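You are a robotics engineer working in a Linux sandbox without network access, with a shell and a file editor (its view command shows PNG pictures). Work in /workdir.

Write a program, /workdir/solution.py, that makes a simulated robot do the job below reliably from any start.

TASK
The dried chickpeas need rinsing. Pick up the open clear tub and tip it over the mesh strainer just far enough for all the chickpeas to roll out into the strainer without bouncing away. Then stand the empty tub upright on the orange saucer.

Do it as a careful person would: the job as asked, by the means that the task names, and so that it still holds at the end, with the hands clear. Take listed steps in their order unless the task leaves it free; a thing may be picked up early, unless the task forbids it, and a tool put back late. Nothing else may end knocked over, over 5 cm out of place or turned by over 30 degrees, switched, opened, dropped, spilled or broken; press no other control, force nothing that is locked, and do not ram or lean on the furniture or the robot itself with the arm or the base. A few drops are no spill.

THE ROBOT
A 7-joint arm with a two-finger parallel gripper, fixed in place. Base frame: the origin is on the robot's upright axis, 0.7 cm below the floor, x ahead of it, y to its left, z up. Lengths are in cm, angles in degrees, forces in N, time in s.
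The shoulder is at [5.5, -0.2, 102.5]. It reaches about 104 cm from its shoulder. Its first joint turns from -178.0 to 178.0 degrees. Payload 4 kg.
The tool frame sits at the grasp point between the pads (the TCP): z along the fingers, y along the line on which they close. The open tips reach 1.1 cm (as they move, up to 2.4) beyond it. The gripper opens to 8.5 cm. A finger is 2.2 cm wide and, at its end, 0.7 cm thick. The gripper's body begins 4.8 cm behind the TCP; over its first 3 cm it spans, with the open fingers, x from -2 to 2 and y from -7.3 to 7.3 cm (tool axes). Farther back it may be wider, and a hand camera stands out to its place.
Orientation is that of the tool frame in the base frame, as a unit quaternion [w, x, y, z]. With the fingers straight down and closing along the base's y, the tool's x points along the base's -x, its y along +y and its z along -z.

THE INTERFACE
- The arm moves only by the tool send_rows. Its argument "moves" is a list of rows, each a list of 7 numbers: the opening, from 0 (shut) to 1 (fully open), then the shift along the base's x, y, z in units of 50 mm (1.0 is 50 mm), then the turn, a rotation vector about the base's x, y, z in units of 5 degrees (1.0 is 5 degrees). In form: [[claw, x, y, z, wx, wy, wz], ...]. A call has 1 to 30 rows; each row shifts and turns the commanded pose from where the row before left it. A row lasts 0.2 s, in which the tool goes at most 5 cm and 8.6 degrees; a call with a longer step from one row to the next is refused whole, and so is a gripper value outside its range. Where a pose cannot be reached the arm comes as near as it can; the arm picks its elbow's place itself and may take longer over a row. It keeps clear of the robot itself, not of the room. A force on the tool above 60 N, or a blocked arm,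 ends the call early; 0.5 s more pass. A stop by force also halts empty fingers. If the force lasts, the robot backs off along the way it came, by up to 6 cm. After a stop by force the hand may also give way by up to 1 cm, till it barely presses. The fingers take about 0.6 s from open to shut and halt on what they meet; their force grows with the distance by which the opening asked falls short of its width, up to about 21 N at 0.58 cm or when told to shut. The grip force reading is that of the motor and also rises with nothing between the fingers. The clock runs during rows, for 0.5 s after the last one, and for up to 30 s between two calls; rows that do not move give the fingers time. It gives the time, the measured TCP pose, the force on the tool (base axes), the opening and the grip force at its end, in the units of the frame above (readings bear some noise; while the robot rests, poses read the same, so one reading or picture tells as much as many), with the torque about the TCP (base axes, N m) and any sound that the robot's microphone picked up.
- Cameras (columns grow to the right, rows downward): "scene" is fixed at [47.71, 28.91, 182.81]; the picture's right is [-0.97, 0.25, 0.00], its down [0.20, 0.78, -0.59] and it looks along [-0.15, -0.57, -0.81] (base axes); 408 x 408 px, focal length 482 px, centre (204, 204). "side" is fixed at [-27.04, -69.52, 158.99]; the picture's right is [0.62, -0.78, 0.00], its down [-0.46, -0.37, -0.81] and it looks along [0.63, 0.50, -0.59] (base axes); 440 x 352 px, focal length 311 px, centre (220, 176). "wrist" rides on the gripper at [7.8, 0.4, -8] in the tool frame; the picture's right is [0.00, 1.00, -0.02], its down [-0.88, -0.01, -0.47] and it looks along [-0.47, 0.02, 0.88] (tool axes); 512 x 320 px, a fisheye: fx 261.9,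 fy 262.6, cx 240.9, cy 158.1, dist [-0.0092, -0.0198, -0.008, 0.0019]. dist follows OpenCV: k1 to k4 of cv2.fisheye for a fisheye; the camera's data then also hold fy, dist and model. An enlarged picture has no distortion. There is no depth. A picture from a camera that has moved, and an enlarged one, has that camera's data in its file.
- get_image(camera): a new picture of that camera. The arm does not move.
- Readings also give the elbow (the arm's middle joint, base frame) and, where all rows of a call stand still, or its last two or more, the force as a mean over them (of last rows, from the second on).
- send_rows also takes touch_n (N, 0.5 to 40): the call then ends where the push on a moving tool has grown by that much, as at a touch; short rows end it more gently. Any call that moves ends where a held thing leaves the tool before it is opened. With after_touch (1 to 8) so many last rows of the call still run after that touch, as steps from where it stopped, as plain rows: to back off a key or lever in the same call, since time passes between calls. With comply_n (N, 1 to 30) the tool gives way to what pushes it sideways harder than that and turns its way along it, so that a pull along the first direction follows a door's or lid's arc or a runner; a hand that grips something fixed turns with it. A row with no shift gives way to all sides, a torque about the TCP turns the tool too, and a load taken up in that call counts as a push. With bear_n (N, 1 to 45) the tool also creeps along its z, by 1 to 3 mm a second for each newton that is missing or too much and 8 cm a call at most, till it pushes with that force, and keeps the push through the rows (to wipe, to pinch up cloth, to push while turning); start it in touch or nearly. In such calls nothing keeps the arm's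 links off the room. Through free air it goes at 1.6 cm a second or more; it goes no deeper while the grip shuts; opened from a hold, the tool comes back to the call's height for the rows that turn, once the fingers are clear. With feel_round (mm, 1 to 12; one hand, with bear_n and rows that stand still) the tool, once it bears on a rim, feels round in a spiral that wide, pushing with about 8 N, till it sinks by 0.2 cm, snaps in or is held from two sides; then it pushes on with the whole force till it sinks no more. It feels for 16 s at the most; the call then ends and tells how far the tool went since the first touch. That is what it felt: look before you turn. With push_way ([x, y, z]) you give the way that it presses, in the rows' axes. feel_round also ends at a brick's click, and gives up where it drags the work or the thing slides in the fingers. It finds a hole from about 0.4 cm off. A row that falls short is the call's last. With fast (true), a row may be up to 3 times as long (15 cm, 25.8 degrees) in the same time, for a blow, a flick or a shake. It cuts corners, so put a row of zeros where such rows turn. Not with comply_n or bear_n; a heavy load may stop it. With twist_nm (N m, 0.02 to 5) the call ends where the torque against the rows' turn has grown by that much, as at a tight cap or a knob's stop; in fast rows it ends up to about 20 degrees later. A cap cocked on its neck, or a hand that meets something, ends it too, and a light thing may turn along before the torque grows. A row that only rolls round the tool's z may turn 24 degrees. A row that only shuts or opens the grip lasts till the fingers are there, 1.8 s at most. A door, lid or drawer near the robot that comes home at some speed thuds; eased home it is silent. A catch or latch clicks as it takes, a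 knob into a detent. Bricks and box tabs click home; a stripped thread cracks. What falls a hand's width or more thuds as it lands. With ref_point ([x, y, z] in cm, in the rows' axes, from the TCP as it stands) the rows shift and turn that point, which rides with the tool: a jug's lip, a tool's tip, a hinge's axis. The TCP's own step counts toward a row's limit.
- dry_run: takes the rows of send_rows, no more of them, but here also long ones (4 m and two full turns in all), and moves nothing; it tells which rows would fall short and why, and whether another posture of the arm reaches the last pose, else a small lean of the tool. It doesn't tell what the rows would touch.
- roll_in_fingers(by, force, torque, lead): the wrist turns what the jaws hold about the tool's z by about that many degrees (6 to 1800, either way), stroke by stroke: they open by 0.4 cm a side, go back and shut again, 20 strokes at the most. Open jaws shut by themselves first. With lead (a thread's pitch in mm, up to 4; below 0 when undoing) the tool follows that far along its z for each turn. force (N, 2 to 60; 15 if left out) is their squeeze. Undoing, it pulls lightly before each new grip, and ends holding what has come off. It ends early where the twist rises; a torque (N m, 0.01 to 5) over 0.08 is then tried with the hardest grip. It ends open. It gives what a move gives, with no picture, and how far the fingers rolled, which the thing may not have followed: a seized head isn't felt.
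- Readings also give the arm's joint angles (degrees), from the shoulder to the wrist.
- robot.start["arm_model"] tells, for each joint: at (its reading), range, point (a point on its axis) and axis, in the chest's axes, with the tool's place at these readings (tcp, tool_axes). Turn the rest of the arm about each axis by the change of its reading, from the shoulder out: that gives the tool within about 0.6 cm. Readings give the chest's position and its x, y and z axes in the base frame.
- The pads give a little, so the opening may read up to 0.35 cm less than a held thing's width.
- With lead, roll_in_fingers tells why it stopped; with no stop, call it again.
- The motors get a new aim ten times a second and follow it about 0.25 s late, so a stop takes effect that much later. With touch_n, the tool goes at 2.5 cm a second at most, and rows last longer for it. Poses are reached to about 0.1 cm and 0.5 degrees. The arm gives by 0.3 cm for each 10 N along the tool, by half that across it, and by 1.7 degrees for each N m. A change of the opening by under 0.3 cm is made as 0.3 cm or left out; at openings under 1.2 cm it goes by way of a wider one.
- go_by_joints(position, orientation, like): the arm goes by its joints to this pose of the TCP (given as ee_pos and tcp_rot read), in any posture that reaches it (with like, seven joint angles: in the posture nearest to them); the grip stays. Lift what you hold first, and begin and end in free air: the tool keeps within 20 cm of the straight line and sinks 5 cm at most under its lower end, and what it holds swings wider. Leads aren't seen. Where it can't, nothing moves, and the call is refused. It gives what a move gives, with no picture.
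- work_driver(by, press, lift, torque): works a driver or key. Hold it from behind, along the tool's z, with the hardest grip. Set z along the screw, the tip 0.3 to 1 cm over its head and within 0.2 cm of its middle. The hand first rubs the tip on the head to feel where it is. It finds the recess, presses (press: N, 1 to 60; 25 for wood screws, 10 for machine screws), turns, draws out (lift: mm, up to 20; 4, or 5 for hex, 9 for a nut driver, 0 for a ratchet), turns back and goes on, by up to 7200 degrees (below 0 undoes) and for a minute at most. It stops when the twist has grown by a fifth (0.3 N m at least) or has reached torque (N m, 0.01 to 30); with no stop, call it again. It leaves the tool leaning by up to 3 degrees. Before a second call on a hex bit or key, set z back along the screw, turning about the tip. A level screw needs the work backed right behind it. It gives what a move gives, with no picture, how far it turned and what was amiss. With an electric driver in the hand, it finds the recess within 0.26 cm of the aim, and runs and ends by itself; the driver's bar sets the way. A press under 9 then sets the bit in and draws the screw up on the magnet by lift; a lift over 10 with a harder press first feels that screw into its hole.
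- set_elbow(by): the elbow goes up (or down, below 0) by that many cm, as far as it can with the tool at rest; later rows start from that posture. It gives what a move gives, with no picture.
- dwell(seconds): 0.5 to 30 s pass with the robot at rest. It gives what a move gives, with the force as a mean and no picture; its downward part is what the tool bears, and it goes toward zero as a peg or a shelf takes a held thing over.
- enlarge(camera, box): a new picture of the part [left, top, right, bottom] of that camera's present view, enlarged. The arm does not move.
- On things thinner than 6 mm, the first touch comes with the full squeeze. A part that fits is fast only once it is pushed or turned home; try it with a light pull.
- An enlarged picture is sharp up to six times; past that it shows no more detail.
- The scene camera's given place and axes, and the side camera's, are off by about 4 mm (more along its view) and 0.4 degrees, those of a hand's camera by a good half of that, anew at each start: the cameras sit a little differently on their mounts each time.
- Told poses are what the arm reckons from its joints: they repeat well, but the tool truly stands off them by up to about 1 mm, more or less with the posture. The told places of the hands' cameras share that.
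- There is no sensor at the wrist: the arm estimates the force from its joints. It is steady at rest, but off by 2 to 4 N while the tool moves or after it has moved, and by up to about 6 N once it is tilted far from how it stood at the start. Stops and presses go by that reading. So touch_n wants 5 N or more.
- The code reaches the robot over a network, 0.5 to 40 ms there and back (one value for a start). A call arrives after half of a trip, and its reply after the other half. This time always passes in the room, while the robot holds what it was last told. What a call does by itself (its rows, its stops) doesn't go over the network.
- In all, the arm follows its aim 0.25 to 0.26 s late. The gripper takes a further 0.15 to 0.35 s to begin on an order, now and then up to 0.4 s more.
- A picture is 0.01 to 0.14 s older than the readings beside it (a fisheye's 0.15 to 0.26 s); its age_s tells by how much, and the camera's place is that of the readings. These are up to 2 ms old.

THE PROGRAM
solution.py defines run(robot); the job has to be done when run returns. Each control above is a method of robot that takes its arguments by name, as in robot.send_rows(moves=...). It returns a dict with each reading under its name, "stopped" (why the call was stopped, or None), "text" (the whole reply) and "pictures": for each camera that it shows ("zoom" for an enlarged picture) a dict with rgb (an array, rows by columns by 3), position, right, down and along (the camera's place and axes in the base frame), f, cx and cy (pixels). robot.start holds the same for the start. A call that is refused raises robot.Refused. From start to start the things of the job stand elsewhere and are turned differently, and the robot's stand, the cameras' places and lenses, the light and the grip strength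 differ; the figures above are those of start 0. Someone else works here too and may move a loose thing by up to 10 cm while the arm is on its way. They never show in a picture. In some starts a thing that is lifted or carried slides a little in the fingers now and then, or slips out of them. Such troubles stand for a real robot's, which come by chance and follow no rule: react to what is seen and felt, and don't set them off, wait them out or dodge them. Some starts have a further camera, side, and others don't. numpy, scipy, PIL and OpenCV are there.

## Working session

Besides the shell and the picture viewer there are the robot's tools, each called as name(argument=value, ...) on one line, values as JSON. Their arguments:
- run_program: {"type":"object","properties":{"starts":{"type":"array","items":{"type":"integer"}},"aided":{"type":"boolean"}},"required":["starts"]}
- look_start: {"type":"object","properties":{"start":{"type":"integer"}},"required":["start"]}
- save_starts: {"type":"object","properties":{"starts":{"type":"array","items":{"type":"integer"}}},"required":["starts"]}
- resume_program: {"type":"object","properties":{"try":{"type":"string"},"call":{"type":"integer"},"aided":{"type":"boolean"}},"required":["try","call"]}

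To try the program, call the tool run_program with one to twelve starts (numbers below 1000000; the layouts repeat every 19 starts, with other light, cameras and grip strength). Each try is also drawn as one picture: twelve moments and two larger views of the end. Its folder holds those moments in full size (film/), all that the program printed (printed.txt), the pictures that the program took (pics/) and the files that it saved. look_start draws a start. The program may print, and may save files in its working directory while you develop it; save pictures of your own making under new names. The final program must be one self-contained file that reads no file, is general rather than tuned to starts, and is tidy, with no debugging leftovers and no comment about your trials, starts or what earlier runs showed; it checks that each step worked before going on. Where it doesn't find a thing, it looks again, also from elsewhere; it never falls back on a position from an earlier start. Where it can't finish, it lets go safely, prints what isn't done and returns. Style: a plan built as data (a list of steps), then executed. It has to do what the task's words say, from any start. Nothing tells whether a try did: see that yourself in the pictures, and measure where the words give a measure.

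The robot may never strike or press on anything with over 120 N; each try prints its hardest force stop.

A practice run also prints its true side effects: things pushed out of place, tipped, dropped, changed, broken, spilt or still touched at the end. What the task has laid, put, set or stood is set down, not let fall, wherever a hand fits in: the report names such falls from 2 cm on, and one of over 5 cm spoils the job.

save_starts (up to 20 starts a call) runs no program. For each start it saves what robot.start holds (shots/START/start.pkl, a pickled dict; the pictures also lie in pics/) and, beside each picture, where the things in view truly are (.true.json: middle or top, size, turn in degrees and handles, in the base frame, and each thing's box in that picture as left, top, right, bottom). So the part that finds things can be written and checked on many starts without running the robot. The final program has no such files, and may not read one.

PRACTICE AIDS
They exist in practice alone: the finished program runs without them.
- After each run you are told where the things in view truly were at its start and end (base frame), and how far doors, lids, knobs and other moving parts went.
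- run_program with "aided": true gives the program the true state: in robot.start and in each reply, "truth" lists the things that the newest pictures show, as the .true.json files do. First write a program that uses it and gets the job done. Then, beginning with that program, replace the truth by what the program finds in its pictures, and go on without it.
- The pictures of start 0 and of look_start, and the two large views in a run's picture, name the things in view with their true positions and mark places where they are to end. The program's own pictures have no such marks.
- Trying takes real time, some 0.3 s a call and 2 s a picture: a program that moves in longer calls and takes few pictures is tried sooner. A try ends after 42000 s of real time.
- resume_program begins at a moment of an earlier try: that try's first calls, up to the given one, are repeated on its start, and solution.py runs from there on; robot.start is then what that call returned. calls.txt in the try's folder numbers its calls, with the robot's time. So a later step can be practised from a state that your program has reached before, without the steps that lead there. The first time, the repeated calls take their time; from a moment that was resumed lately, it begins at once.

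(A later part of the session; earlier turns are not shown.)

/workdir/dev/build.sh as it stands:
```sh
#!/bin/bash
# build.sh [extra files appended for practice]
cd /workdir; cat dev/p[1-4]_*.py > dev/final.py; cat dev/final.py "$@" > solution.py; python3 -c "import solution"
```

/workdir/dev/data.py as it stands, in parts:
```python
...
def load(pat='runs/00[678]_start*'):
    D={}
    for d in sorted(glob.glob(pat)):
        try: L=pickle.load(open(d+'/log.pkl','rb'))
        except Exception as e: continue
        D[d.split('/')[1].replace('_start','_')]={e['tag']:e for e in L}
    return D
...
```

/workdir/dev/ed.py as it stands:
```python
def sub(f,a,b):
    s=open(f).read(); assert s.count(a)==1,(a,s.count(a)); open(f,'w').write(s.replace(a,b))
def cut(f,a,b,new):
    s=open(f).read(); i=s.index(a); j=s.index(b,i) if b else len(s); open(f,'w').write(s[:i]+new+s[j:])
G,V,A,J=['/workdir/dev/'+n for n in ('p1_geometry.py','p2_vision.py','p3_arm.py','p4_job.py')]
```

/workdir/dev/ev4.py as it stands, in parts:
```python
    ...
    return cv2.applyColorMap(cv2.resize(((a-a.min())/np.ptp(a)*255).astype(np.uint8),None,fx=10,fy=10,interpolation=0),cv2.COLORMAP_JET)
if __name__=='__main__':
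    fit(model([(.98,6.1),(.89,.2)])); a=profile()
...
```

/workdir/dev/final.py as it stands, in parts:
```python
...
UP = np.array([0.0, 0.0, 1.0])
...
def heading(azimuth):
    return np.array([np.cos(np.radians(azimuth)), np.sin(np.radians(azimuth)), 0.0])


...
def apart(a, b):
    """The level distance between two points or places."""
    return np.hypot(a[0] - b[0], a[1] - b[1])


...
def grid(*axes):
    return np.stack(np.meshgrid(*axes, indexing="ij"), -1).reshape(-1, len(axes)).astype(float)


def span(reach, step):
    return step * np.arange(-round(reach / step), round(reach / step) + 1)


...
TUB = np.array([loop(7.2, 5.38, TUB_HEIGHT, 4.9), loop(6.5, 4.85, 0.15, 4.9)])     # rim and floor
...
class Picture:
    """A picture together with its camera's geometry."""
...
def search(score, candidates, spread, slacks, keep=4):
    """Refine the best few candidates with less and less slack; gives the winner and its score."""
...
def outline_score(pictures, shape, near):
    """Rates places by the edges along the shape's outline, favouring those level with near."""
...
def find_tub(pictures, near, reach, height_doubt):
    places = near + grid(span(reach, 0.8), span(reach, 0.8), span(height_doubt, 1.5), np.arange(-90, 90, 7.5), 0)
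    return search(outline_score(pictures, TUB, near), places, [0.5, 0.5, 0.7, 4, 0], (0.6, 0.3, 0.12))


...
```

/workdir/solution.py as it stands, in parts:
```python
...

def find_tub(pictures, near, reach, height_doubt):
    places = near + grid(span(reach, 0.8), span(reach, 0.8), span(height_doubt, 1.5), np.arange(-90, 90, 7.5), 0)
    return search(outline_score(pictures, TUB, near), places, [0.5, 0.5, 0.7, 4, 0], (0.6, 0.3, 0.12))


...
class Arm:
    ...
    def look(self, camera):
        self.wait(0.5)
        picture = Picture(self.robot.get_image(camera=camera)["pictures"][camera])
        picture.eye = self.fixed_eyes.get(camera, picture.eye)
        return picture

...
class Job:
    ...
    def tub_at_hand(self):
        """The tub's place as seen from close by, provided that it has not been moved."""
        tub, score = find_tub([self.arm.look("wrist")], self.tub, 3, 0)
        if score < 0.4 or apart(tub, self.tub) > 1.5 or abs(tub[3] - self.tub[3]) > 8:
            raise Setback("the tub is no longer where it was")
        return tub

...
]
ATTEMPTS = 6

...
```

```bash
cd /workdir && cat dev/p9_log.py dev/x3.py dev/x4.py dev/showlog.py dev/summ.py; ls runs | tail -30; ls runs/017_start58
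```

```text
# ================= practice logging (not part of the final program)
import pickle as _pk, time as _time
np.set_printoptions(precision=2, suppress=True, linewidth=220)
_L = dict(step='', T={}, t=0, pics=[], job=None)
def pr(*a): print('%6.1f' % _L['t'], *a, file=open('log.txt', 'a'))
def _base(n):
    t = _L['T'].get(n)
    return np.zeros(3) if t is None else np.array(t['centre']) - UP * {'food tub': 3.1, 'saucer': .85, 'mesh strainer': 6.1}[n]
class _Spy:
    def __init__(s, r): s._r = r; s.start = r.start; s.Refused = r.Refused
    def __getattr__(s, name):
        def call(**kw):
            try: r = getattr(s._r, name)(**kw)
            except s.Refused as e:
                pr('REFUSED', name, e); print('REFUSED', _L['step'], name, e); raise
            _L['t'] = r.get('t', _L['t'])
            for t in r.get('truth') or []:
                if t['name'] in ('food tub', 'saucer', 'mesh strainer'):
                    o = _L['T'].get(t['name'])
                    if o and apart(o['centre'], t['centre']) > .35 and (t['name'] != 'food tub' or _L['job'].pinch is None): pr('MOVED', t['name'], o['centre'], t['centre']); print('MOVED', _L['step'], t['name'], o['centre'], t['centre'])
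                    _L['T'][t['name']] = t
            if name in ('send_rows', 'go_by_joints'):
                pr('   ', name[:4], r['ee_pos'], [round(j) for j in r['joint angles']], r['contact_force'], r['grip_width'], r['stopped'] or '', r.get('sound') or '', 'SHORT' if 'out of reach' in r['text'] else '')
            for c, p in (r.get('pictures') or {}).items():
                a = _L['job'].arm
                _L['pics'].append(dict(tag='%02d_%s_%s' % (len(_L['pics']), _L['step'], c), pic=p, p=a.pose.position, q=a.pose.rotation.as_quat(), T=dict(_L['T'])))
            return r
        return call
def _wrap(name, thing):
    f = globals()[name]
    def g(*a, **k):
        t0 = _time.process_time(); x, s = f(*a, **k); tr = _L['T'].get(thing)
        pr('  ', name, None if x is None else np.r_[x[:3] - _base(thing), (x[3] - (tr['yaw'] if tr and thing == 'food tub' else 0) + 90) % 180 - 90, x[4]], 'score %.2f' % s, '%.1fs' % (_time.process_time() - t0))
        return x, s
    globals()[name] = g
for _n, _t in (('find_saucer', 'saucer'), ('find_saucer_near', 'saucer'), ('find_strainer', 'mesh strainer'), ('find_tub', 'food tub'), ('find_filled_tub', 'food tub'), ('gauge_tub', 'food tub')): _wrap(_n, _t)
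_fs = find_slide
def find_slide(pic, hand, outline):
    x, s = _fs(pic, hand, outline); j = _L['job']; first = j.pinch.hand.inverse() * j.pinch.tub; t = _L['T'].get('food tub')
    err = (x * first).apply(3.1 * UP) - hand.inverse().apply(t['centre']) if t else ''
    pr('   find_slide', x.position, np.degrees(x.rotation.as_rotvec()), 'score %.2f' % s, 'err', err, 'tilt', t and t['tilt']); return x, s
_sc = shows_chickpeas
def shows_chickpeas(p, o):
    r = _sc(p, o); pr('   peas', r, 'tilt %.0f' % _L['job'].tilt); return r
_init = Job.__init__
def _i(s, r): _L['job'] = s; _init(s, r)
Job.__init__ = _i
def _step(st):
    def a(job): _L['step'] = st.action.__name__; pr('STEP', _L['step']); return getattr(Job, _L['step'])(job)
    return st._replace(action=a)
PLAN = [_step(s) for s in PLAN]; RECOVERY = [_step(s) for s in RECOVERY]
_run = run
def run(robot):
    try: _run(_Spy(robot))
    finally:
        if _L['T']: _pk.dump(_L['pics'], open('log.pkl', 'wb'))

# ---- wrong model sizes and no side camera (practice only)
_run3 = run
def run(robot):
    global TUB, TUB_HEIGHT, TUB_WALLS, STRAINER, STRAINER_HEIGHT, SAUCER_RADIUS, SAUCER_EDGE, SAUCER_SEAT
    x = [t for t in robot.start['truth'] if t['name'] == 'food tub'][0]['centre'][0]
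    table = {44.5: (1.05, .95, .95), 54.9: (.95, 1.05, 1.05), 43.9: (1.05, 1.05, 1.05), 51.8: (.95, .95, .95), 60.4: (1.05, .95, 1.05), 46.3: (.95, 1.05, .95)}
    a, b, c = table[min(table, key=lambda k: abs(k - x))]; print('model scales', a, b, c)
    TUB = TUB * a; TUB_HEIGHT *= a; TUB_WALLS = [(d * a, l) for d, l in TUB_WALLS]
    STRAINER = STRAINER * b; STRAINER_HEIGHT *= b; SAUCER_RADIUS *= c; SAUCER_EDGE *= c; SAUCER_SEAT *= c
    robot.start['pictures'].pop('side', None)
    _run3(robot)

# ---- put the emptied tub back once, so that it has to be picked up again (practice only)
_cs = Job.carry_to_saucer; _n = []
def _c(job):
    if not _n: _n.append(1); raise Setback('forced')
    _cs(job)
Job.carry_to_saucer = _c
import sys,cv2,numpy as np,pickle,re
cols=int(sys.argv[1]); W=int(sys.argv[2]); pat=sys.argv[3]; ims=[]
for d in sys.argv[4:]:
    for e in pickle.load(open(d+'/log.pkl','rb')):
        if not re.fullmatch(pat,e['tag']): continue
        im=e['pic']['rgb'][:,:,::-1].copy(); s=W/im.shape[1]; im=cv2.resize(im,None,fx=s,fy=s,interpolation=cv2.INTER_CUBIC if s>1 else cv2.INTER_AREA)
        cv2.putText(im,d.split('start')[-1]+' '+e['tag'],(3,14),0,0.5,(0,0,255),1); ims.append(im[:,:W])
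rows=[]
for i in range(0,len(ims),cols):
    r=ims[i:i+cols]; H=max(x.shape[0] for x in r)
    row=np.zeros((H,W*cols,3),np.uint8)
    for j,x in enumerate(r): row[:x.shape[0],j*W:j*W+x.shape[1]]=x
    rows.append(row)
cv2.imwrite('dev/m.png',np.vstack(rows))
import sys,re
for d in sys.argv[1:]:
    step='';out=[]
    for l in open(d+'/log.txt'):
        if 'STEP' in l: step=l.split()[-1]; out.append('|'+''.join(w[:3] for w in step.split('_')))
        m=re.search(r'(find_\w+|gauge_tub) \[(.*?)\].*score ([\d.-]+)',l)
        if m:
            v=[float(x) for x in m.group(2).split()]; k=m.group(1)
            if k=='find_slide': out.append('s%.1f/%s'%(v[2],m.group(3)[2:]))
            elif k=='find_tub' and step in('survey',): pass
            else: out.append('%s%.1f/%s'%({'find_saucer':'Sa','find_saucer_near':'Sn','find_strainer':'St','find_tub':'T','find_filled_tub':'F','gauge_tub':'G(%+.1f)'%v[2]}[k],(v[0]**2+v[1]**2)**.5,m.group(3)[2:]))
        m=re.search(r'peas False tilt (\d+)',l)
        if m: out.append('e'+m.group(1))
    print(d.split('start')[1],' '.join(out))
013_start19
013_start20
013_start22
013_start23
013_start24
014_start1000
014_start101
014_start102
014_start104
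014_start105
014_start106
014_start109
014_start110
014_start111
014_start2001
014_start3002
014_start4003
015_start38
015_start39
015_start40
015_start41
015_start45
015_start55
016_start38
017_start38
017_start58
017_start59
017_start60
017_start64
017_start74
calls.txt
film
film.png
log.pkl
log.txt
pics
printed.txt
solution.py
```

```bash
cd /workdir && dev/build.sh && cat > dev/ev11.py <<'E'
import sys,pickle,glob,numpy as np
sys.path.insert(0,'/workdir/dev')
from final import *
from multiprocessing import Pool
def local(pic,near):
    places = near + grid(span(1.6,0.8),span(1.6,0.8),0,span(7.5,7.5),0)
    return search(outline_score([pic],TUB,near),places,[0.5,0.5,0.7,4,0],(0.6,0.3,0.12))
def one(d):
    out=[]
    for e in pickle.load(open(d,'rb')):
        if not e['tag'].endswith(sys.argv[1]+'_wrist'): continue
        t=e['T']['food tub']; pic=Picture(e['pic'])
        sc=t['size'][0]/14.4 if t['size'][0]>t['size'][1] else t['size'][1]/14.4
        near=np.r_[np.array(t['centre'])-3.1*UP,t['yaw'],1]
        f=lambda r,n:'%.2f(%.1f,%+.1f,%+.0f)'%(r[1],apart(r[0],n),r[0][2]-n[2],r[0][3]-n[3])
        s='%s %s L %s G %s |'%(d.split('/')[1],e['tag'][:2],f(local(pic,near),near),f(find_tub([pic],near,3,0),near))
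        rng=np.random.default_rng(1)
        for dist in (3,5,8):
            n=near+np.r_[dist*heading(rng.uniform(0,360)),rng.uniform(-15,15),0]
            s+=' '+f(local(pic,n),n)
        out.append(s)
    return out
if __name__=='__main__':
    with Pool(4) as p:
        for o in p.map(one,sorted(glob.glob(sys.argv[2]))):
            for l in o: print(l)
E
nproc; python3 dev/ev11.py pinch_wall 'runs/01[5-7]*/log.pkl'; echo; python3 dev/ev11.py reach_over_wall 'runs/01[4-7]*/log.pkl'
```

```text
2
017_start38 07 L 0.62(0.2,+0.5,-1) G 0.62(0.2,+0.5,-1) | 0.62(2.9,+0.5,-14) 0.62(5.1,+0.5,-14) 0.62(8.0,+0.5,+2)
017_start38 26 L 0.63(0.2,+0.4,-1) G 0.63(0.2,+0.4,-1) | 0.63(2.8,+0.4,-14) 0.63(5.2,+0.4,-14) 0.26(2.9,-2.7,-12)
017_start58 07 L 0.50(0.2,-0.5,-0) G 0.50(0.2,-0.5,-0) | 0.51(3.2,-0.5,-14) 0.51(5.0,-0.5,-14) 0.25(2.8,-2.3,-5)
017_start58 19 L 0.49(0.2,-0.5,+0) G 0.49(0.2,-0.5,+0) | 0.49(3.1,-0.5,-13) 0.49(4.9,-0.5,-13) 0.23(2.6,-3.2,-4)
017_start58 26 L 0.49(0.1,-0.4,+1) G 0.49(0.1,-0.4,+1) | 0.49(3.0,-0.4,-13) 0.49(5.0,-0.4,-13) 0.23(2.4,-2.6,-6)
017_start58 33 L 0.51(0.1,-0.4,+0) G 0.51(0.1,-0.4,+0) | 0.51(3.1,-0.4,-13) 0.51(5.0,-0.4,-13) 0.22(2.5,-2.5,-6)
017_start58 52 L 0.54(0.2,-0.5,-1) G 0.54(0.2,-0.5,-1) | 0.54(3.1,-0.5,-14) 0.54(5.0,-0.5,-14) 0.32(7.2,-1.9,-9)
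017_start59 07 L 0.50(0.4,+0.5,-1) G 0.50(0.4,+0.5,-1) | 0.50(2.7,+0.5,-15) 0.51(5.0,-0.3,-14) 0.28(0.3,-1.5,+9)
017_start59 25 L 0.73(0.3,+0.4,+0) G 0.73(0.3,+0.4,+0) | 0.73(2.7,+0.4,-13) 0.73(5.3,+0.4,-13) 0.36(3.5,-0.8,+3)
017_start59 31 L 0.63(0.4,+0.5,+0) G 0.63(0.4,+0.5,+0) | 0.63(2.7,+0.5,-13) 0.44(2.4,-1.2,-8) 0.58(8.1,+0.5,+3)
017_start60 07 L 0.59(0.1,+0.2,+2) G 0.59(0.1,+0.2,+2) | 0.59(3.0,+0.2,-12) 0.43(2.6,-1.9,-11) 0.40(4.8,-1.8,+1)
017_start60 30 L 0.69(0.1,+0.1,+1) G 0.69(0.1,+0.1,+1) | 0.69(3.0,+0.1,-13) 0.69(5.1,+0.1,-13) 0.43(4.7,-1.8,-1)
017_start64 07 L 0.57(0.1,+0.2,-1) G 0.57(0.1,+0.2,-1) | 0.57(2.9,+0.2,-15) 0.57(5.0,+0.2,-15) 0.30(5.8,-0.1,+9)
017_start64 26 L 0.60(0.1,+0.1,-1) G 0.60(0.1,+0.1,-1) | 0.60(3.0,+0.1,-15) 0.44(3.0,-1.6,-20) 0.44(9.3,-1.6,-4)
017_start74 07 L 0.56(0.2,+0.3,-1) G 0.56(0.2,+0.3,-1) | 0.56(3.0,+0.3,-14) 0.56(4.9,+0.3,-14) 0.38(6.1,-1.1,+1)
017_start74 25 L 0.61(0.2,+0.3,-1) G 0.61(0.2,+0.3,-1) | 0.61(3.0,+0.3,-14) 0.61(4.8,+0.3,-14) 0.36(5.0,-2.4,+4)

014_start1000 07 L 0.58(0.1,-0.1,+1) G 0.58(0.1,-0.1,+1) | 0.58(3.1,-0.1,-13) 0.24(3.2,-1.8,-6) 0.58(8.1,-0.0,+3)
014_start101 07 L 0.64(0.1,-0.1,-1) G 0.64(0.1,-0.1,-1) | 0.64(3.0,-0.1,-14) 0.64(5.0,-0.1,-14) 0.29(2.2,+1.1,-30)
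014_start102 07 L 0.63(0.2,+0.2,-0) G 0.63(0.2,+0.2,-0) | 0.63(2.8,+0.2,-14) 0.63(5.2,+0.2,-14) 0.21(1.9,+0.8,-1)
014_start104 07 L 0.65(0.2,+0.1,-1) G 0.65(0.1,+0.1,-1) | 0.65(2.9,+0.1,-15) 0.65(5.1,+0.1,-15) 0.33(3.3,-1.2,-13)
014_start105 07 L 0.67(0.3,+0.0,-0) G 0.67(0.4,-0.0,-0) | 0.67(2.7,+0.0,-14) 0.67(5.1,+0.0,-14) 0.30(3.9,+0.8,-24)
014_start106 07 L 0.67(0.5,+0.0,+0) G 0.67(0.5,+0.0,+0) | 0.72(3.5,+0.0,-13) 0.39(0.7,-0.2,-16) 0.30(5.8,-1.8,+6)
014_start109 07 L 0.58(0.1,-0.1,-1) G 0.58(0.1,-0.2,-2) | 0.58(3.0,-0.2,-15) 0.32(1.3,-0.0,-13) 0.25(3.4,+2.3,-2)
014_start110 07 L 0.62(0.3,-0.3,-1) G 0.62(0.3,-0.3,-1) | 0.62(3.0,-0.3,-14) 0.62(4.8,-0.3,-14) 0.31(2.8,+1.6,+2)
014_start111 07 L 0.60(0.3,+0.2,-0) G 0.60(0.3,+0.2,-0) | 0.67(3.0,+0.2,-14) 0.60(4.7,+0.2,-14) 0.60(7.8,+0.2,+2)
014_start2001 07 L 0.56(0.0,+0.2,+0) G 0.56(0.0,+0.2,+0) | 0.55(3.0,+0.2,-13) 0.56(5.0,+0.2,-13) 0.31(2.1,+1.3,-32)
014_start3002 07 L 0.66(0.0,+0.3,-0) G 0.65(0.1,+0.4,-0) | 0.65(3.0,+0.3,-14) 0.66(5.0,+0.3,-14) 0.29(3.0,+0.3,-16)
014_start4003 07 L 0.70(0.4,+0.0,-0) G 0.70(0.4,+0.0,-0) | 0.70(2.8,+0.0,-14) 0.70(5.0,+0.0,-14) 0.26(3.1,-0.2,-1)
015_start38 06 L 0.67(0.3,+0.4,-1) G 0.67(0.3,+0.4,-1) | 0.67(2.8,+0.4,-15) 0.67(5.3,+0.4,-15) 0.27(2.6,+1.7,-20)
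015_start38 28 L 0.74(0.3,+0.4,-0) G 0.74(0.3,+0.3,-1) | 0.74(2.8,+0.3,-14) 0.74(5.3,+0.4,-14) 0.27(3.7,+2.3,-13)
015_start38 34 L 0.76(0.3,+0.4,-1) G 0.76(0.3,+0.4,-1) | 0.76(2.7,+0.4,-14) 0.76(5.3,+0.4,-14) 0.17(2.0,+1.0,-4)
015_start39 06 L 0.63(0.3,+0.1,+1) G 0.63(0.3,+0.1,+0) | 0.63(3.3,+0.1,-13) 0.63(4.7,+0.1,-13) 0.31(4.0,-0.0,-2)
015_start40 06 L 0.58(0.1,+0.1,+1) G 0.58(0.1,+0.0,+1) | 0.58(2.9,+0.0,-13) 0.58(5.1,+0.0,-13) 0.23(1.3,-0.3,+6)
015_start41 06 L 0.66(0.4,+0.6,-0) G 0.66(0.4,+0.6,-0) | 0.66(2.9,+0.6,-14) 0.39(0.8,-0.3,-21) 0.29(3.1,-0.5,-6)
015_start45 06 L 0.68(0.3,+0.5,+0) G 0.68(0.3,+0.5,+0) | 0.68(2.7,+0.5,-13) 0.68(5.2,+0.5,-13) 0.22(2.6,+0.7,+4)
015_start55 06 L 0.66(0.2,+0.3,-1) G 0.66(0.2,+0.3,-1) | 0.66(3.1,+0.3,-14) 0.66(5.1,+0.3,-14) 0.32(3.9,+1.4,-1)
017_start38 06 L 0.66(0.3,+0.4,-0) G 0.66(0.3,+0.4,-0) | 0.66(2.7,+0.4,-14) 0.66(5.3,+0.4,-14) 0.26(2.5,+1.6,-18)
017_start38 25 L 0.74(0.3,+0.4,-1) G 0.74(0.2,+0.4,-1) | 0.74(2.8,+0.4,-14) 0.74(5.2,+0.4,-14) 0.27(3.8,+2.4,-15)
017_start58 06 L 0.62(0.1,-0.6,+1) G 0.62(0.1,-0.6,+1) | 0.62(3.0,-0.6,-13) 0.62(5.1,-0.5,-13) 0.35(4.2,-0.4,-0)
017_start58 18 L 0.56(0.1,-0.6,+0) G 0.56(0.1,-0.6,+0) | 0.56(3.1,-0.6,-13) 0.56(4.9,-0.6,-13) 0.34(4.7,-0.2,-1)
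017_start58 25 L 0.65(0.0,-0.6,-0) G 0.65(0.0,-0.6,-0) | 0.65(3.1,-0.5,-14) 0.65(5.0,-0.6,-14) 0.37(4.0,-0.7,+2)
017_start58 32 L 0.51(0.1,-0.4,+1) G 0.51(0.1,-0.4,+1) | 0.51(3.1,-0.4,-13) 0.51(4.9,-0.4,-13) 0.33(4.2,-0.5,-3)
017_start58 51 L 0.73(0.1,-0.6,-1) G 0.73(0.1,-0.6,-1) | 0.73(3.1,-0.6,-14) 0.73(5.0,-0.6,-14) 0.31(4.1,-0.6,+0)
017_start59 06 L 0.63(0.3,+0.4,+0) G 0.63(0.3,+0.4,+0) | 0.63(2.7,+0.4,-14) 0.63(5.2,+0.4,-14) 0.25(1.0,-3.2,+8)
017_start59 24 L 0.73(0.4,+0.4,+0) G 0.73(0.4,+0.4,+0) | 0.73(2.6,+0.4,-13) 0.30(2.5,+0.3,-10) 0.29(1.5,+2.1,+13)
017_start59 30 L 0.72(0.4,+0.5,+0) G 0.72(0.4,+0.5,+0) | 0.72(2.7,+0.5,-13) 0.72(5.4,+0.5,-13) 0.29(0.7,-0.3,-2)
017_start60 06 L 0.61(0.0,-0.0,-0) G 0.61(0.0,-0.0,-0) | 0.60(3.0,-0.0,-14) 0.36(1.6,-0.3,-9) 0.29(3.6,-0.9,-8)
017_start60 24 L 0.61(0.1,+0.2,+1) G 0.61(0.1,+0.2,+1) | 0.61(3.1,+0.2,-12) 0.61(4.9,+0.2,-12) 0.32(5.3,+0.4,-2)
017_start60 29 L 0.73(0.0,+0.1,-0) G 0.73(0.0,+0.1,-0) | 0.73(3.0,+0.1,-14) 0.73(5.0,+0.1,-14) 0.31(2.4,+0.2,-6)
017_start64 06 L 0.64(0.1,+0.2,+1) G 0.64(0.1,+0.2,+1) | 0.64(2.9,+0.2,-13) 0.64(5.0,+0.2,-13) 0.21(2.3,+0.9,+4)
017_start64 25 L 0.71(0.1,+0.2,-0) G 0.71(0.1,+0.2,-0) | 0.71(2.9,+0.2,-14) 0.71(5.0,+0.2,-14) 0.35(5.4,-0.6,+1)
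017_start74 06 L 0.71(0.3,+0.2,+0) G 0.71(0.3,+0.2,+0) | 0.71(3.1,+0.2,-13) 0.71(4.7,+0.2,-13) 0.32(2.0,-0.1,-6)
017_start74 24 L 0.81(0.3,+0.2,-1) G 0.81(0.3,+0.2,-1) | 0.81(3.1,+0.2,-14) 0.81(4.7,+0.2,-14) 0.28(4.2,+1.2,+11)
```

```bash
cd /workdir && cat runs/017_start58/printed.txt; grep -n -E "STEP|find_tub|gauge" runs/017_start58/log.txt | head -70
```

```text
model scales 0.95 1.05 1.05
Could not carry the tub over the strainer: the tub has slid too far in the fingers.
Could not pinch the wall: the tub is no longer where it was.
MOVED pinch_wall saucer [50.9, -36.8, 86.2] [46.8, -32.0, 86.2]
Could not pinch the wall: the tub is no longer where it was.
Could not carry the tub over the saucer: forced.
Done: the tub is emptied and stands on the saucer.
1:   0.0 STEP survey
5:  11.3    find_tub [ 0.32 -0.07  0.43  0.59  1.  ] score 0.53 0.5s
6:  11.3    find_tub [-48.42 -39.02  -2.83 -29.53   1.  ] score 0.34 0.2s
7:  11.3    find_tub [ 17.   -57.38  -1.51  87.18   1.  ] score 0.41 0.2s
11:  11.3 STEP measure_tub
13:  16.6    find_tub [ 0.28 -0.1   0.84 -1.07  1.  ] score 0.52 0.5s
15:  16.6    find_tub [ 0.15 -0.1   1.22  0.11  1.  ] score 0.91 0.7s
16:  16.6    gauge_tub [ 0.2  -0.11  0.05 -0.15  1.03] score 0.86 0.5s
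18:  16.6 STEP reach_over_wall
21:  23.9    find_tub [ 0.08 -0.3  -0.19  0.62  1.03] score 0.62 0.4s
22:  23.9 STEP pinch_wall
26:  31.9    find_tub [ 0.21 -0.31 -0.26 -0.21  1.03] score 0.51 0.4s
28:  34.2 STEP lift
33:  41.4 STEP carry_to_strainer
36:  48.3 STEP put_back
47:  71.3 STEP let_go
49:  72.8 STEP survey
52:  78.2    find_tub [-0.08 -0.13  1.25  0.76  1.  ] score 0.58 0.5s
53:  78.2    find_tub [-0.05 -0.15  1.08  0.5   1.  ] score 0.58 0.3s
54:  78.2    find_tub [-58.67 -43.46  -2.47 -43.35   1.  ] score 0.35 0.3s
58:  78.2 STEP measure_tub
60:  83.8    find_tub [ 0.17 -0.04  0.88  0.91  1.  ] score 0.70 0.5s
62:  83.8    find_tub [ 0.09 -0.01  1.09  0.59  1.  ] score 0.82 0.6s
63:  83.8    gauge_tub [ 0.13 -0.07  0.1   0.41  1.03] score 0.79 0.5s
65:  83.8 STEP reach_over_wall
68:  91.2    find_tub [ 0.12 -0.1  -0.19  0.25  1.03] score 0.56 0.4s
69:  91.2 STEP pinch_wall
73:  99.2    find_tub [ 2.63  0.45 -2.62 88.13  1.03] score 0.49 0.5s
74:  99.2 STEP let_go
78: 105.3 STEP survey
81: 110.0    find_tub [-0.05 -0.01  1.28  2.18  1.  ] score 0.67 0.5s
82: 110.0    find_tub [-0.01 -0.    1.2   2.02  1.  ] score 0.67 0.2s
83: 110.0    find_tub [-44.01 -43.38  -1.01  89.27   1.  ] score 0.34 0.2s
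87: 110.0 STEP measure_tub
89: 115.2    find_tub [ 0.15 -0.02  0.87  0.72  1.  ] score 0.74 0.5s
91: 115.2    find_tub [ 0.05 -0.01  1.16  0.69  1.  ] score 0.82 0.6s
92: 115.2    gauge_tub [ 0.12 -0.04  0.22  0.47  1.03] score 0.81 0.5s
94: 115.2 STEP reach_over_wall
97: 122.6    find_tub [ 0.07 -0.18 -0.12 -0.18  1.03] score 0.65 0.5s
98: 122.6 STEP pinch_wall
103: 130.6    find_tub [ 2.62  0.32 -2.62 89.37  1.03] score 0.49 0.5s
104: 130.6 STEP let_go
108: 137.1 STEP survey
111: 141.8    find_tub [-0.06 -0.09  1.25  1.88  1.  ] score 0.57 0.5s
112: 141.8    find_tub [-0.06 -0.09  1.25  1.9   1.  ] score 0.57 0.3s
113: 141.8    find_tub [17.75 42.48 -3.54 84.32  1.  ] score 0.36 0.3s
117: 141.8 STEP measure_tub
119: 147.0    find_tub [ 0.14 -0.05  0.82  0.73  1.  ] score 0.66 0.5s
121: 147.0    find_tub [ 0.07 -0.04  1.18  0.52  1.  ] score 0.82 0.6s
122: 147.0    gauge_tub [ 0.12 -0.05  0.24  0.48  1.03] score 0.80 0.4s
124: 147.0 STEP reach_over_wall
127: 154.1    find_tub [ 0.12 -0.17  0.    0.9   1.03] score 0.51 0.4s
128: 154.1 STEP pinch_wall
132: 162.2    find_tub [ 0.19 -0.27 -0.17  0.37  1.03] score 0.51 0.5s
134: 164.8 STEP lift
139: 172.2 STEP carry_to_strainer
144: 181.0 STEP pour
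163: 225.9 STEP carry_to_saucer
164: 225.9 STEP put_back
175: 248.4 STEP let_go
177: 249.9 STEP survey
180: 254.6    find_tub [-0.02 -0.09  0.84  0.86  1.03] score 0.71 3.4s
181: 254.6    find_tub [ 0.07 -0.09  0.68  1.07  1.03] score 0.70 0.2s
184: 254.6 STEP measure_tub
186: 262.4    find_tub [ 0.3  -0.13  0.08 -0.31  1.03] score 0.83 0.7s
187: 262.4    find_tub [ 0.2  -0.11  0.1  -0.27  1.03] score 0.94 0.7s
188: 262.4 STEP reach_over_wall
191: 269.4    find_tub [ 0.14 -0.26 -0.13 -0.66  1.03] score 0.73 0.4s
192: 269.4 STEP pinch_wall
196: 277.4    find_tub [ 0.19 -0.32 -0.21 -0.63  1.03] score 0.54 0.4s
```

```bash
cd /workdir && python3 - <<'E'
import sys; sys.path.insert(0,'dev')
from ed import *
sub(V,'''def find_tub(pictures, near, reach, height_doubt):
    places = near + grid(span(reach, 0.8), span(reach, 0.8), span(height_doubt, 1.5), np.arange(-90, 90, 7.5), 0)
''','''def find_tub(pictures, near, reach, height_doubt, yaw_doubt=90):
    yaws = np.arange(-yaw_doubt, yaw_doubt, 7.5)
    places = near + grid(span(reach, 0.8), span(reach, 0.8), span(height_doubt, 1.5), yaws, 0)
''')
sub(J,'''find_tub([self.arm.look("wrist")], self.tub, 3, 0)''','''find_tub([self.arm.look("wrist")], self.tub, 3, 0, yaw_doubt=15)''')
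sub(J,'ATTEMPTS = 6','ATTEMPTS = 8')
E
dev/build.sh; awk 'length>120' solution.py; wc -l solution.py; grep -n -i -E "truth|pickle|open\(|log\." solution.py; python3 -m pyflakes solution.py 2>&1 | head
```

```text
955 solution.py
python3.13: No module named pyflakes
```

run_program(starts=[1900,1901,1902,1903,1904,1905,1906,1907,1908,1909,1910,1911])

```text
start 1900: the program ran to its end; ended at 139 s after 87 calls; force stops 0; side effects: none; picture: runs/018_start1900/film.png
truly, at the start (base frame, cm): food tub middle [44.5, -34.5, 90.0], turned 144.0 degrees; mesh strainer middle [57.1, -16.8, 93.0], turned -34.0 degrees; saucer middle [16.8, -47.5, 87.7], turned -153.0 degrees
truly, at the end (base frame, cm): food tub middle [16.7, -47.6, 91.7], turned 0.0 degrees; mesh strainer middle [57.1, -16.8, 93.0], turned -34.0 degrees; saucer middle [16.8, -47.5, 87.7], turned -153.0 degrees; bottom light switch middle [67.5, -9.6, 136.6], turned to 20.0 degrees (shut 0.0, open 20.0); middle light switch middle [67.5, -9.6, 139.0], turned to 20.0 degrees (shut 0.0, open 20.0); top light switch middle [67.5, -9.6, 141.4], turned to 20.0 degrees (shut 0.0, open 20.0); wine bottle middle [67.3, -34.0, 103.6], turned -22.0 degrees; wine bottle middle [75.2, -24.7, 103.6], turned -98.0 degrees; melamine plate middle [68.4, -51.2, 120.2], turned -49.0 degrees; melamine plate middle [65.0, -53.8, 119.4], turned -48.0 degrees; peppercorn jar middle [66.0, -43.7, 95.9], turned -53.0 degrees; melamine plate middle [58.1, -59.3, 118.6], turned -50.0 degrees
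truly, parts that move: bottom light switch turns from 0 (shut) to 20 (open) degrees: 20 at the start, 20 to 20 on the way, 20 at the end; middle light switch turns from 0 (shut) to 20 (open) degrees: 20 at the start, 20 to 20 on the way, 20 at the end; top light switch turns from 0 (shut) to 20 (open) degrees: 20 at the start, 20 to 20 on the way, 20 at the end
Done: the tub is emptied and stands on the saucer.

start 1901: the program ran to its end; ended at 147 s after 103 calls; force stops 0; side effects: none; picture: runs/018_start1901/film.png
truly, at the start (base frame, cm): food tub middle [54.9, -19.1, 88.4], turned -38.0 degrees; mesh strainer middle [67.7, -4.2, 91.4], turned -31.0 degrees; saucer middle [50.9, -36.8, 86.2], turned 127.0 degrees; bottom light switch middle [76.5, 4.2, 135.0], turned to 20.0 degrees (shut 0.0, open 20.0); middle light switch middle [76.5, 4.2, 137.4], turned to 20.0 degrees (shut 0.0, open 20.0); top light switch middle [76.5, 4.2, 139.8], turned to 20.0 degrees (shut 0.0, open 20.0)
truly, at the end (base frame, cm): food tub middle [50.9, -36.9, 90.1], turned -75.0 degrees; mesh strainer middle [67.7, -4.2, 91.4], turned -31.0 degrees; saucer middle [50.9, -36.8, 86.2], turned 127.0 degrees; bottom light switch middle [76.5, 4.2, 135.0], turned to 20.0 degrees (shut 0.0, open 20.0); middle light switch middle [76.5, 4.2, 137.4], turned to 20.0 degrees (shut 0.0, open 20.0); top light switch middle [76.5, 4.2, 139.8], turned to 20.0 degrees (shut 0.0, open 20.0); wine bottle middle [80.4, -18.4, 102.0], turned -103.0 degrees
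truly, parts that move: bottom light switch turns from 0 (shut) to 20 (open) degrees: 20 at the start, 20 to 20 on the way, 20 at the end; middle light switch turns from 0 (shut) to 20 (open) degrees: 20 at the start, 20 to 20 on the way, 20 at the end; top light switch turns from 0 (shut) to 20 (open) degrees: 20 at the start, 20 to 20 on the way, 20 at the end
Done: the tub is emptied and stands on the saucer.

start 1902: the program ran to its end; ended at 141 s after 91 calls; force stops 0; side effects: none; picture: runs/018_start1902/film.png
truly, at the start (base frame, cm): food tub middle [43.9, -39.2, 89.8], turned -61.0 degrees; mesh strainer middle [61.6, -20.2, 92.9], turned -53.0 degrees; saucer middle [36.7, -59.4, 87.6], turned 132.0 degrees
truly, at the end (base frame, cm): food tub middle [37.0, -59.3, 91.6], turned -31.0 degrees; mesh strainer middle [61.6, -20.2, 92.9], turned -53.0 degrees; saucer middle [36.6, -59.3, 87.6], turned 132.0 degrees; bottom light switch middle [70.5, -13.1, 136.4], turned to 20.0 degrees (shut 0.0, open 20.0); middle light switch middle [70.5, -13.1, 138.8], turned to 20.0 degrees (shut 0.0, open 20.0); top light switch middle [70.5, -13.1, 141.2], turned to 20.0 degrees (shut 0.0, open 20.0); wine bottle middle [72.1, -34.5, 103.5], turned -71.0 degrees; wine bottle middle [79.3, -29.5, 103.5], turned -101.0 degrees
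truly, parts that move: bottom light switch turns from 0 (shut) to 20 (open) degrees: 20 at the start, 20 to 20 on the way, 20 at the end; middle light switch turns from 0 (shut) to 20 (open) degrees: 20 at the start, 20 to 20 on the way, 20 at the end; top light switch turns from 0 (shut) to 20 (open) degrees: 20 at the start, 20 to 20 on the way, 20 at the end
Done: the tub is emptied and stands on the saucer.

start 1903: the program ran to its end; ended at 136 s after 91 calls; force stops 0; side effects: none; picture: runs/018_start1903/film.png
truly, at the start (base frame, cm): food tub middle [51.8, -24.6, 89.3], turned -120.0 degrees; mesh strainer middle [67.6, -4.8, 92.3], turned -47.0 degrees; saucer middle [47.7, -47.9, 87.0], turned 117.0 degrees
truly, at the end (base frame, cm): food tub middle [47.8, -48.1, 91.0], turned 165.0 degrees; mesh strainer middle [67.6, -4.8, 92.3], turned -47.0 degrees; saucer middle [47.7, -47.9, 87.0], turned 117.0 degrees; bottom light switch middle [75.7, 5.5, 135.8], turned to 20.0 degrees (shut 0.0, open 20.0); middle light switch middle [75.7, 5.5, 138.2], turned to 20.0 degrees (shut 0.0, open 20.0); top light switch middle [75.7, 5.5, 140.6], turned to 20.0 degrees (shut 0.0, open 20.0); wine bottle middle [81.6, -18.9, 102.9], turned -68.0 degrees
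truly, parts that move: bottom light switch turns from 0 (shut) to 20 (open) degrees: 20 at the start, 20 to 20 on the way, 20 at the end; middle light switch turns from 0 (shut) to 20 (open) degrees: 20 at the start, 20 to 20 on the way, 20 at the end; top light switch turns from 0 (shut) to 20 (open) degrees: 20 at the start, 20 to 20 on the way, 20 at the end
Done: the tub is emptied and stands on the saucer.

start 1904: the program ran to its end; ended at 126 s after 87 calls; force stops 0; side effects: none; picture: runs/018_start1904/film.png
truly, at the start (base frame, cm): food tub middle [41.5, -35.7, 88.6], turned 33.0 degrees; mesh strainer middle [59.8, -21.9, 91.6], turned -44.0 degrees; saucer middle [26.6, -49.3, 86.4], turned 153.0 degrees
truly, at the end (base frame, cm): food tub middle [26.6, -49.5, 90.4], turned -15.0 degrees; mesh strainer middle [59.8, -21.9, 91.6], turned -44.0 degrees; saucer middle [26.7, -49.3, 86.4], turned 153.0 degrees; bottom light switch middle [68.7, -14.5, 135.2], turned to 20.0 degrees (shut 0.0, open 20.0); middle light switch middle [68.7, -14.5, 137.6], turned to 20.0 degrees (shut 0.0, open 20.0); top light switch middle [68.7, -14.5, 140.0], turned to 20.0 degrees (shut 0.0, open 20.0); wine bottle middle [67.8, -38.1, 102.3], turned -78.0 degrees; wine bottle middle [77.6, -30.8, 102.3], turned -100.0 degrees; peppercorn jar middle [65.0, -49.2, 94.5], turned -51.0 degrees
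truly, parts that move: bottom light switch turns from 0 (shut) to 20 (open) degrees: 20 at the start, 20 to 20 on the way, 20 at the end; middle light switch turns from 0 (shut) to 20 (open) degrees: 20 at the start, 20 to 20 on the way, 20 at the end; top light switch turns from 0 (shut) to 20 (open) degrees: 20 at the start, 20 to 20 on the way, 20 at the end
Done: the tub is emptied and stands on the saucer.

start 1905: the program ran to its end; ended at 140 s after 91 calls; force stops 0; side effects: none; picture: runs/018_start1905/film.png
truly, at the start (base frame, cm): food tub middle [59.6, -35.8, 90.2], turned 160.0 degrees; mesh strainer middle [68.2, -11.9, 93.2], turned -55.0 degrees; saucer middle [43.7, -56.0, 87.9], turned -121.0 degrees
truly, at the end (base frame, cm): food tub middle [43.8, -55.9, 91.9], turned 164.0 degrees; mesh strainer middle [68.2, -11.9, 93.2], turned -55.0 degrees; saucer middle [43.6, -56.0, 87.9], turned -122.0 degrees; bottom light switch middle [77.3, -3.8, 136.8], turned to 20.0 degrees (shut 0.0, open 20.0); middle light switch middle [77.3, -3.8, 139.2], turned to 20.0 degrees (shut 0.0, open 20.0); top light switch middle [77.3, -3.8, 141.6], turned to 20.0 degrees (shut 0.0, open 20.0); wine bottle middle [77.8, -29.3, 103.8], turned -101.0 degrees
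truly, parts that move: bottom light switch turns from 0 (shut) to 20 (open) degrees: 20 at the start, 20 to 20 on the way, 20 at the end; middle light switch turns from 0 (shut) to 20 (open) degrees: 20 at the start, 20 to 20 on the way, 20 at the end; top light switch turns from 0 (shut) to 20 (open) degrees: 20 at the start, 20 to 20 on the way, 20 at the end
Done: the tub is emptied and stands on the saucer.

start 1906: the program ran to its end; ended at 135 s after 91 calls; force stops 0; side effects: none; picture: runs/018_start1906/film.png
truly, at the start (base frame, cm): food tub middle [48.6, -32.8, 89.4], turned -8.0 degrees; mesh strainer middle [65.2, -17.6, 92.4], turned -53.0 degrees; saucer middle [31.0, -51.6, 87.2], turned -139.0 degrees
truly, at the end (base frame, cm): food tub middle [31.1, -51.4, 91.1], turned -16.0 degrees; mesh strainer middle [65.2, -17.6, 92.4], turned -53.0 degrees; saucer middle [30.8, -51.4, 87.2], turned -139.0 degrees; bottom light switch middle [74.7, -8.3, 136.0], turned to 20.0 degrees (shut 0.0, open 20.0); middle light switch middle [74.7, -8.3, 138.4], turned to 20.0 degrees (shut 0.0, open 20.0); top light switch middle [74.7, -8.3, 140.8], turned to 20.0 degrees (shut 0.0, open 20.0); wine bottle middle [78.5, -29.4, 103.0], turned -65.0 degrees
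truly, parts that move: bottom light switch turns from 0 (shut) to 20 (open) degrees: 20 at the start, 20 to 20 on the way, 20 at the end; middle light switch turns from 0 (shut) to 20 (open) degrees: 20 at the start, 20 to 20 on the way, 20 at the end; top light switch turns from 0 (shut) to 20 (open) degrees: 20 at the start, 20 to 20 on the way, 20 at the end
Done: the tub is emptied and stands on the saucer.

start 1907: the program ran to its end; ended at 140 s after 91 calls; force stops 0; side effects: none; picture: runs/018_start1907/film.png
truly, at the start (base frame, cm): food tub middle [60.4, -41.3, 89.7], turned 143.0 degrees; mesh strainer middle [65.4, -12.0, 92.8], turned -37.0 degrees; saucer middle [36.8, -46.7, 87.5], turned -154.0 degrees
truly, at the end (base frame, cm): food tub middle [36.8, -46.6, 91.5], turned 180.0 degrees; mesh strainer middle [65.4, -12.0, 92.8], turned -37.0 degrees; saucer middle [36.7, -46.7, 87.5], turned -154.0 degrees; bottom light switch middle [74.1, -1.6, 136.3], turned to 20.0 degrees (shut 0.0, open 20.0); middle light switch middle [74.1, -1.6, 138.7], turned to 20.0 degrees (shut 0.0, open 20.0); top light switch middle [74.1, -1.6, 141.1], turned to 20.0 degrees (shut 0.0, open 20.0); wine bottle middle [78.7, -24.2, 103.4], turned -104.0 degrees
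truly, parts that move: bottom light switch turns from 0 (shut) to 20 (open) degrees: 20 at the start, 20 to 20 on the way, 20 at the end; middle light switch turns from 0 (shut) to 20 (open) degrees: 20 at the start, 20 to 20 on the way, 20 at the end; top light switch turns from 0 (shut) to 20 (open) degrees: 20 at the start, 20 to 20 on the way, 20 at the end
Done: the tub is emptied and stands on the saucer.

start 1908: the program ran to its end; ended at 136 s after 91 calls; force stops 0; side effects: none; picture: runs/018_start1908/film.png
truly, at the start (base frame, cm): food tub middle [53.7, -34.9, 90.2], turned 109.0 degrees; mesh strainer middle [66.7, -11.0, 93.3], turned -34.0 degrees; saucer middle [43.7, -49.3, 88.0], turned 121.0 degrees
truly, at the end (base frame, cm): food tub middle [43.8, -49.2, 92.0], turned 60.0 degrees; mesh strainer middle [66.7, -11.0, 93.3], turned -34.0 degrees; saucer middle [43.6, -49.3, 88.0], turned 120.0 degrees; bottom light switch middle [73.9, -2.0, 136.8], turned to 20.0 degrees (shut 0.0, open 20.0); middle light switch middle [73.9, -2.0, 139.2], turned to 20.0 degrees (shut 0.0, open 20.0); top light switch middle [73.9, -2.0, 141.6], turned to 20.0 degrees (shut 0.0, open 20.0); wine bottle middle [78.8, -26.2, 103.9], turned -66.0 degrees
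truly, parts that move: bottom light switch turns from 0 (shut) to 20 (open) degrees: 20 at the start, 20 to 20 on the way, 20 at the end; middle light switch turns from 0 (shut) to 20 (open) degrees: 20 at the start, 20 to 20 on the way, 20 at the end; top light switch turns from 0 (shut) to 20 (open) degrees: 20 at the start, 20 to 20 on the way, 20 at the end
Done: the tub is emptied and stands on the saucer.

start 1909: the program ran to its end; ended at 141 s after 91 calls; force stops 0; side effects: none; picture: runs/018_start1909/film.png
truly, at the start (base frame, cm): food tub middle [46.0, -38.0, 89.7], turned 155.0 degrees; mesh strainer middle [59.6, -15.1, 92.7], turned -55.0 degrees; saucer middle [32.4, -48.6, 87.4], turned 124.0 degrees; bottom light switch middle [69.5, -6.8, 136.2], turned to 20.0 degrees (shut 0.0, open 20.0); middle light switch middle [69.5, -6.8, 138.6], turned to 20.0 degrees (shut 0.0, open 20.0); top light switch middle [69.5, -6.8, 141.0], turned to 20.0 degrees (shut 0.0, open 20.0)
truly, at the end (base frame, cm): food tub middle [32.6, -48.7, 91.4], turned 150.0 degrees; mesh strainer middle [59.6, -15.1, 92.7], turned -55.0 degrees; saucer middle [32.4, -48.6, 87.4], turned 124.0 degrees; bottom light switch middle [69.5, -6.8, 136.2], turned to 20.0 degrees (shut 0.0, open 20.0); middle light switch middle [69.5, -6.8, 138.6], turned to 20.0 degrees (shut 0.0, open 20.0); top light switch middle [69.5, -6.8, 141.0], turned to 20.0 degrees (shut 0.0, open 20.0); wine bottle middle [74.2, -31.7, 103.3], turned -43.0 degrees; wine bottle middle [80.1, -22.1, 103.3], turned -94.0 degrees; melamine plate middle [74.9, -48.0, 119.9], turned -42.0 degrees; melamine plate middle [71.8, -51.0, 119.1], turned -42.0 degrees
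truly, parts that move: bottom light switch turns from 0 (shut) to 20 (open) degrees: 20 at the start, 20 to 20 on the way, 20 at the end; middle light switch turns from 0 (shut) to 20 (open) degrees: 20 at the start, 20 to 20 on the way, 20 at the end; top light switch turns from 0 (shut) to 20 (open) degrees: 20 at the start, 20 to 20 on the way, 20 at the end
Done: the tub is emptied and stands on the saucer.

start 1910: the program ran to its end; ended at 136 s after 91 calls; force stops 0; side effects: none; picture: runs/018_start1910/film.png
truly, at the start (base frame, cm): food tub middle [53.9, -30.9, 89.7], turned 165.0 degrees; mesh strainer middle [64.2, -5.9, 92.7], turned -57.0 degrees; saucer middle [37.2, -44.5, 87.5], turned 48.0 degrees
truly, at the end (base frame, cm): food tub middle [37.3, -44.5, 91.4], turned 180.0 degrees; mesh strainer middle [64.2, -5.9, 92.7], turned -57.0 degrees; saucer middle [37.2, -44.5, 87.5], turned 48.0 degrees; bottom light switch middle [73.6, 4.1, 136.3], turned to 20.0 degrees (shut 0.0, open 20.0); middle light switch middle [73.6, 4.1, 138.7], turned to 20.0 degrees (shut 0.0, open 20.0); wine bottle middle [78.8, -16.7, 103.3], turned -61.0 degrees; peppercorn jar middle [76.4, -30.1, 95.6], turned -114.0 degrees; wine bottle middle [84.0, -9.4, 103.3], turned -89.0 degrees; melamine plate middle [78.6, -39.9, 119.1], turned -39.0 degrees; melamine plate middle [81.5, -36.7, 119.9], turned -39.0 degrees; melamine plate middle [72.7, -46.5, 118.4], turned -40.0 degrees
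truly, parts that move: bottom light switch turns from 0 (shut) to 20 (open) degrees: 20 at the start, 20 to 20 on the way, 20 at the end; middle light switch turns from 0 (shut) to 20 (open) degrees: 20 at the start, 20 to 20 on the way, 20 at the end; top light switch turns from 0 (shut) to 20 (open) degrees: 20 at the start, 20 to 20 on the way, 20 at the end
Done: the tub is emptied and stands on the saucer.

start 1911: the program ran to its end; ended at 144 s after 91 calls; force stops 0; side effects: none; picture: runs/018_start1911/film.png
truly, at the start (base frame, cm): food tub middle [59.4, -34.2, 89.4], turned 51.0 degrees; mesh strainer middle [65.5, -5.1, 92.4], turned -36.0 degrees; saucer middle [46.4, -46.7, 87.1], turned -7.0 degrees
truly, at the end (base frame, cm): food tub middle [46.3, -46.8, 91.1], turned 75.0 degrees; mesh strainer middle [65.5, -5.1, 92.4], turned -36.0 degrees; saucer middle [46.4, -46.8, 87.1], turned -7.0 degrees; bottom light switch middle [73.5, 3.5, 135.9], turned to 20.0 degrees (shut 0.0, open 20.0); middle light switch middle [73.5, 3.5, 138.3], turned to 20.0 degrees (shut 0.0, open 20.0); top light switch middle [73.5, 3.5, 140.7], turned to 20.0 degrees (shut 0.0, open 20.0); wine bottle middle [79.0, -17.3, 103.0], turned -60.0 degrees; peppercorn jar middle [75.5, -30.9, 95.2], turned -101.0 degrees
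truly, parts that move: bottom light switch turns from 0 (shut) to 20 (open) degrees: 20 at the start, 20 to 20 on the way, 20 at the end; middle light switch turns from 0 (shut) to 20 (open) degrees: 20 at the start, 20 to 20 on the way, 20 at the end; top light switch turns from 0 (shut) to 20 (open) degrees: 20 at the start, 20 to 20 on the way, 20 at the end
Done: the tub is emptied and stands on the saucer.
```

```bash
cd /workdir && ls runs/018_start1900/pics | grep png | tr '\n' ' '; cat dev/mont.py; f=""; for d in runs/018_start19*; do f="$f $(ls $d/pics/*zoom*.png | tail -2 | tr '\n' ' ')"; done; python3 dev/mont.py dev/m.png 6 300 $f
```

```text
000_scene.png 000_side.png 000_wrist.png 002_scene.png 004_side.png 008_wrist.png 010_scene.png 012_side.png 013_zoom.png 017_wrist.png 018_zoom.png 023_wrist.png 030_wrist.png 035_wrist.png 038_wrist.png 042_wrist.png 044_scene.png 046_side.png 050_wrist.png 056_wrist.png 061_wrist.png 066_wrist.png 070_wrist.png 079_wrist.png 083_wrist.png 086_wrist.png 091_wrist.png 100_wrist.png 101_zoom.png 104_wrist.png 105_zoom.png import sys,cv2,numpy as np,os
out=sys.argv[1]; cols=int(sys.argv[2]); W=int(sys.argv[3]); fs=sys.argv[4:]
ims=[]
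for f in fs:
    im=cv2.imread(f); s=W/im.shape[1]; im=cv2.resize(im,None,fx=s,fy=s,interpolation=cv2.INTER_CUBIC if s>1 else cv2.INTER_AREA)
    lab=f.split('/')[1].split('_start')[-1]+' '+os.path.basename(f)[:-4] if f.count('/')>1 else os.path.basename(f)
    cv2.putText(im,lab,(3,14),0,0.45,(0,0,255),1); ims.append(im[:,:W])
rows=[]
for i in range(0,len(ims),cols):
    r=ims[i:i+cols]; H=max(x.shape[0] for x in r)
    row=np.zeros((H,W*cols,3),np.uint8)
    for j,x in enumerate(r): row[:x.shape[0],j*W:j*W+x.shape[1]]=x
    rows.append(row)
cv2.imwrite(out,np.vstack(rows))
```

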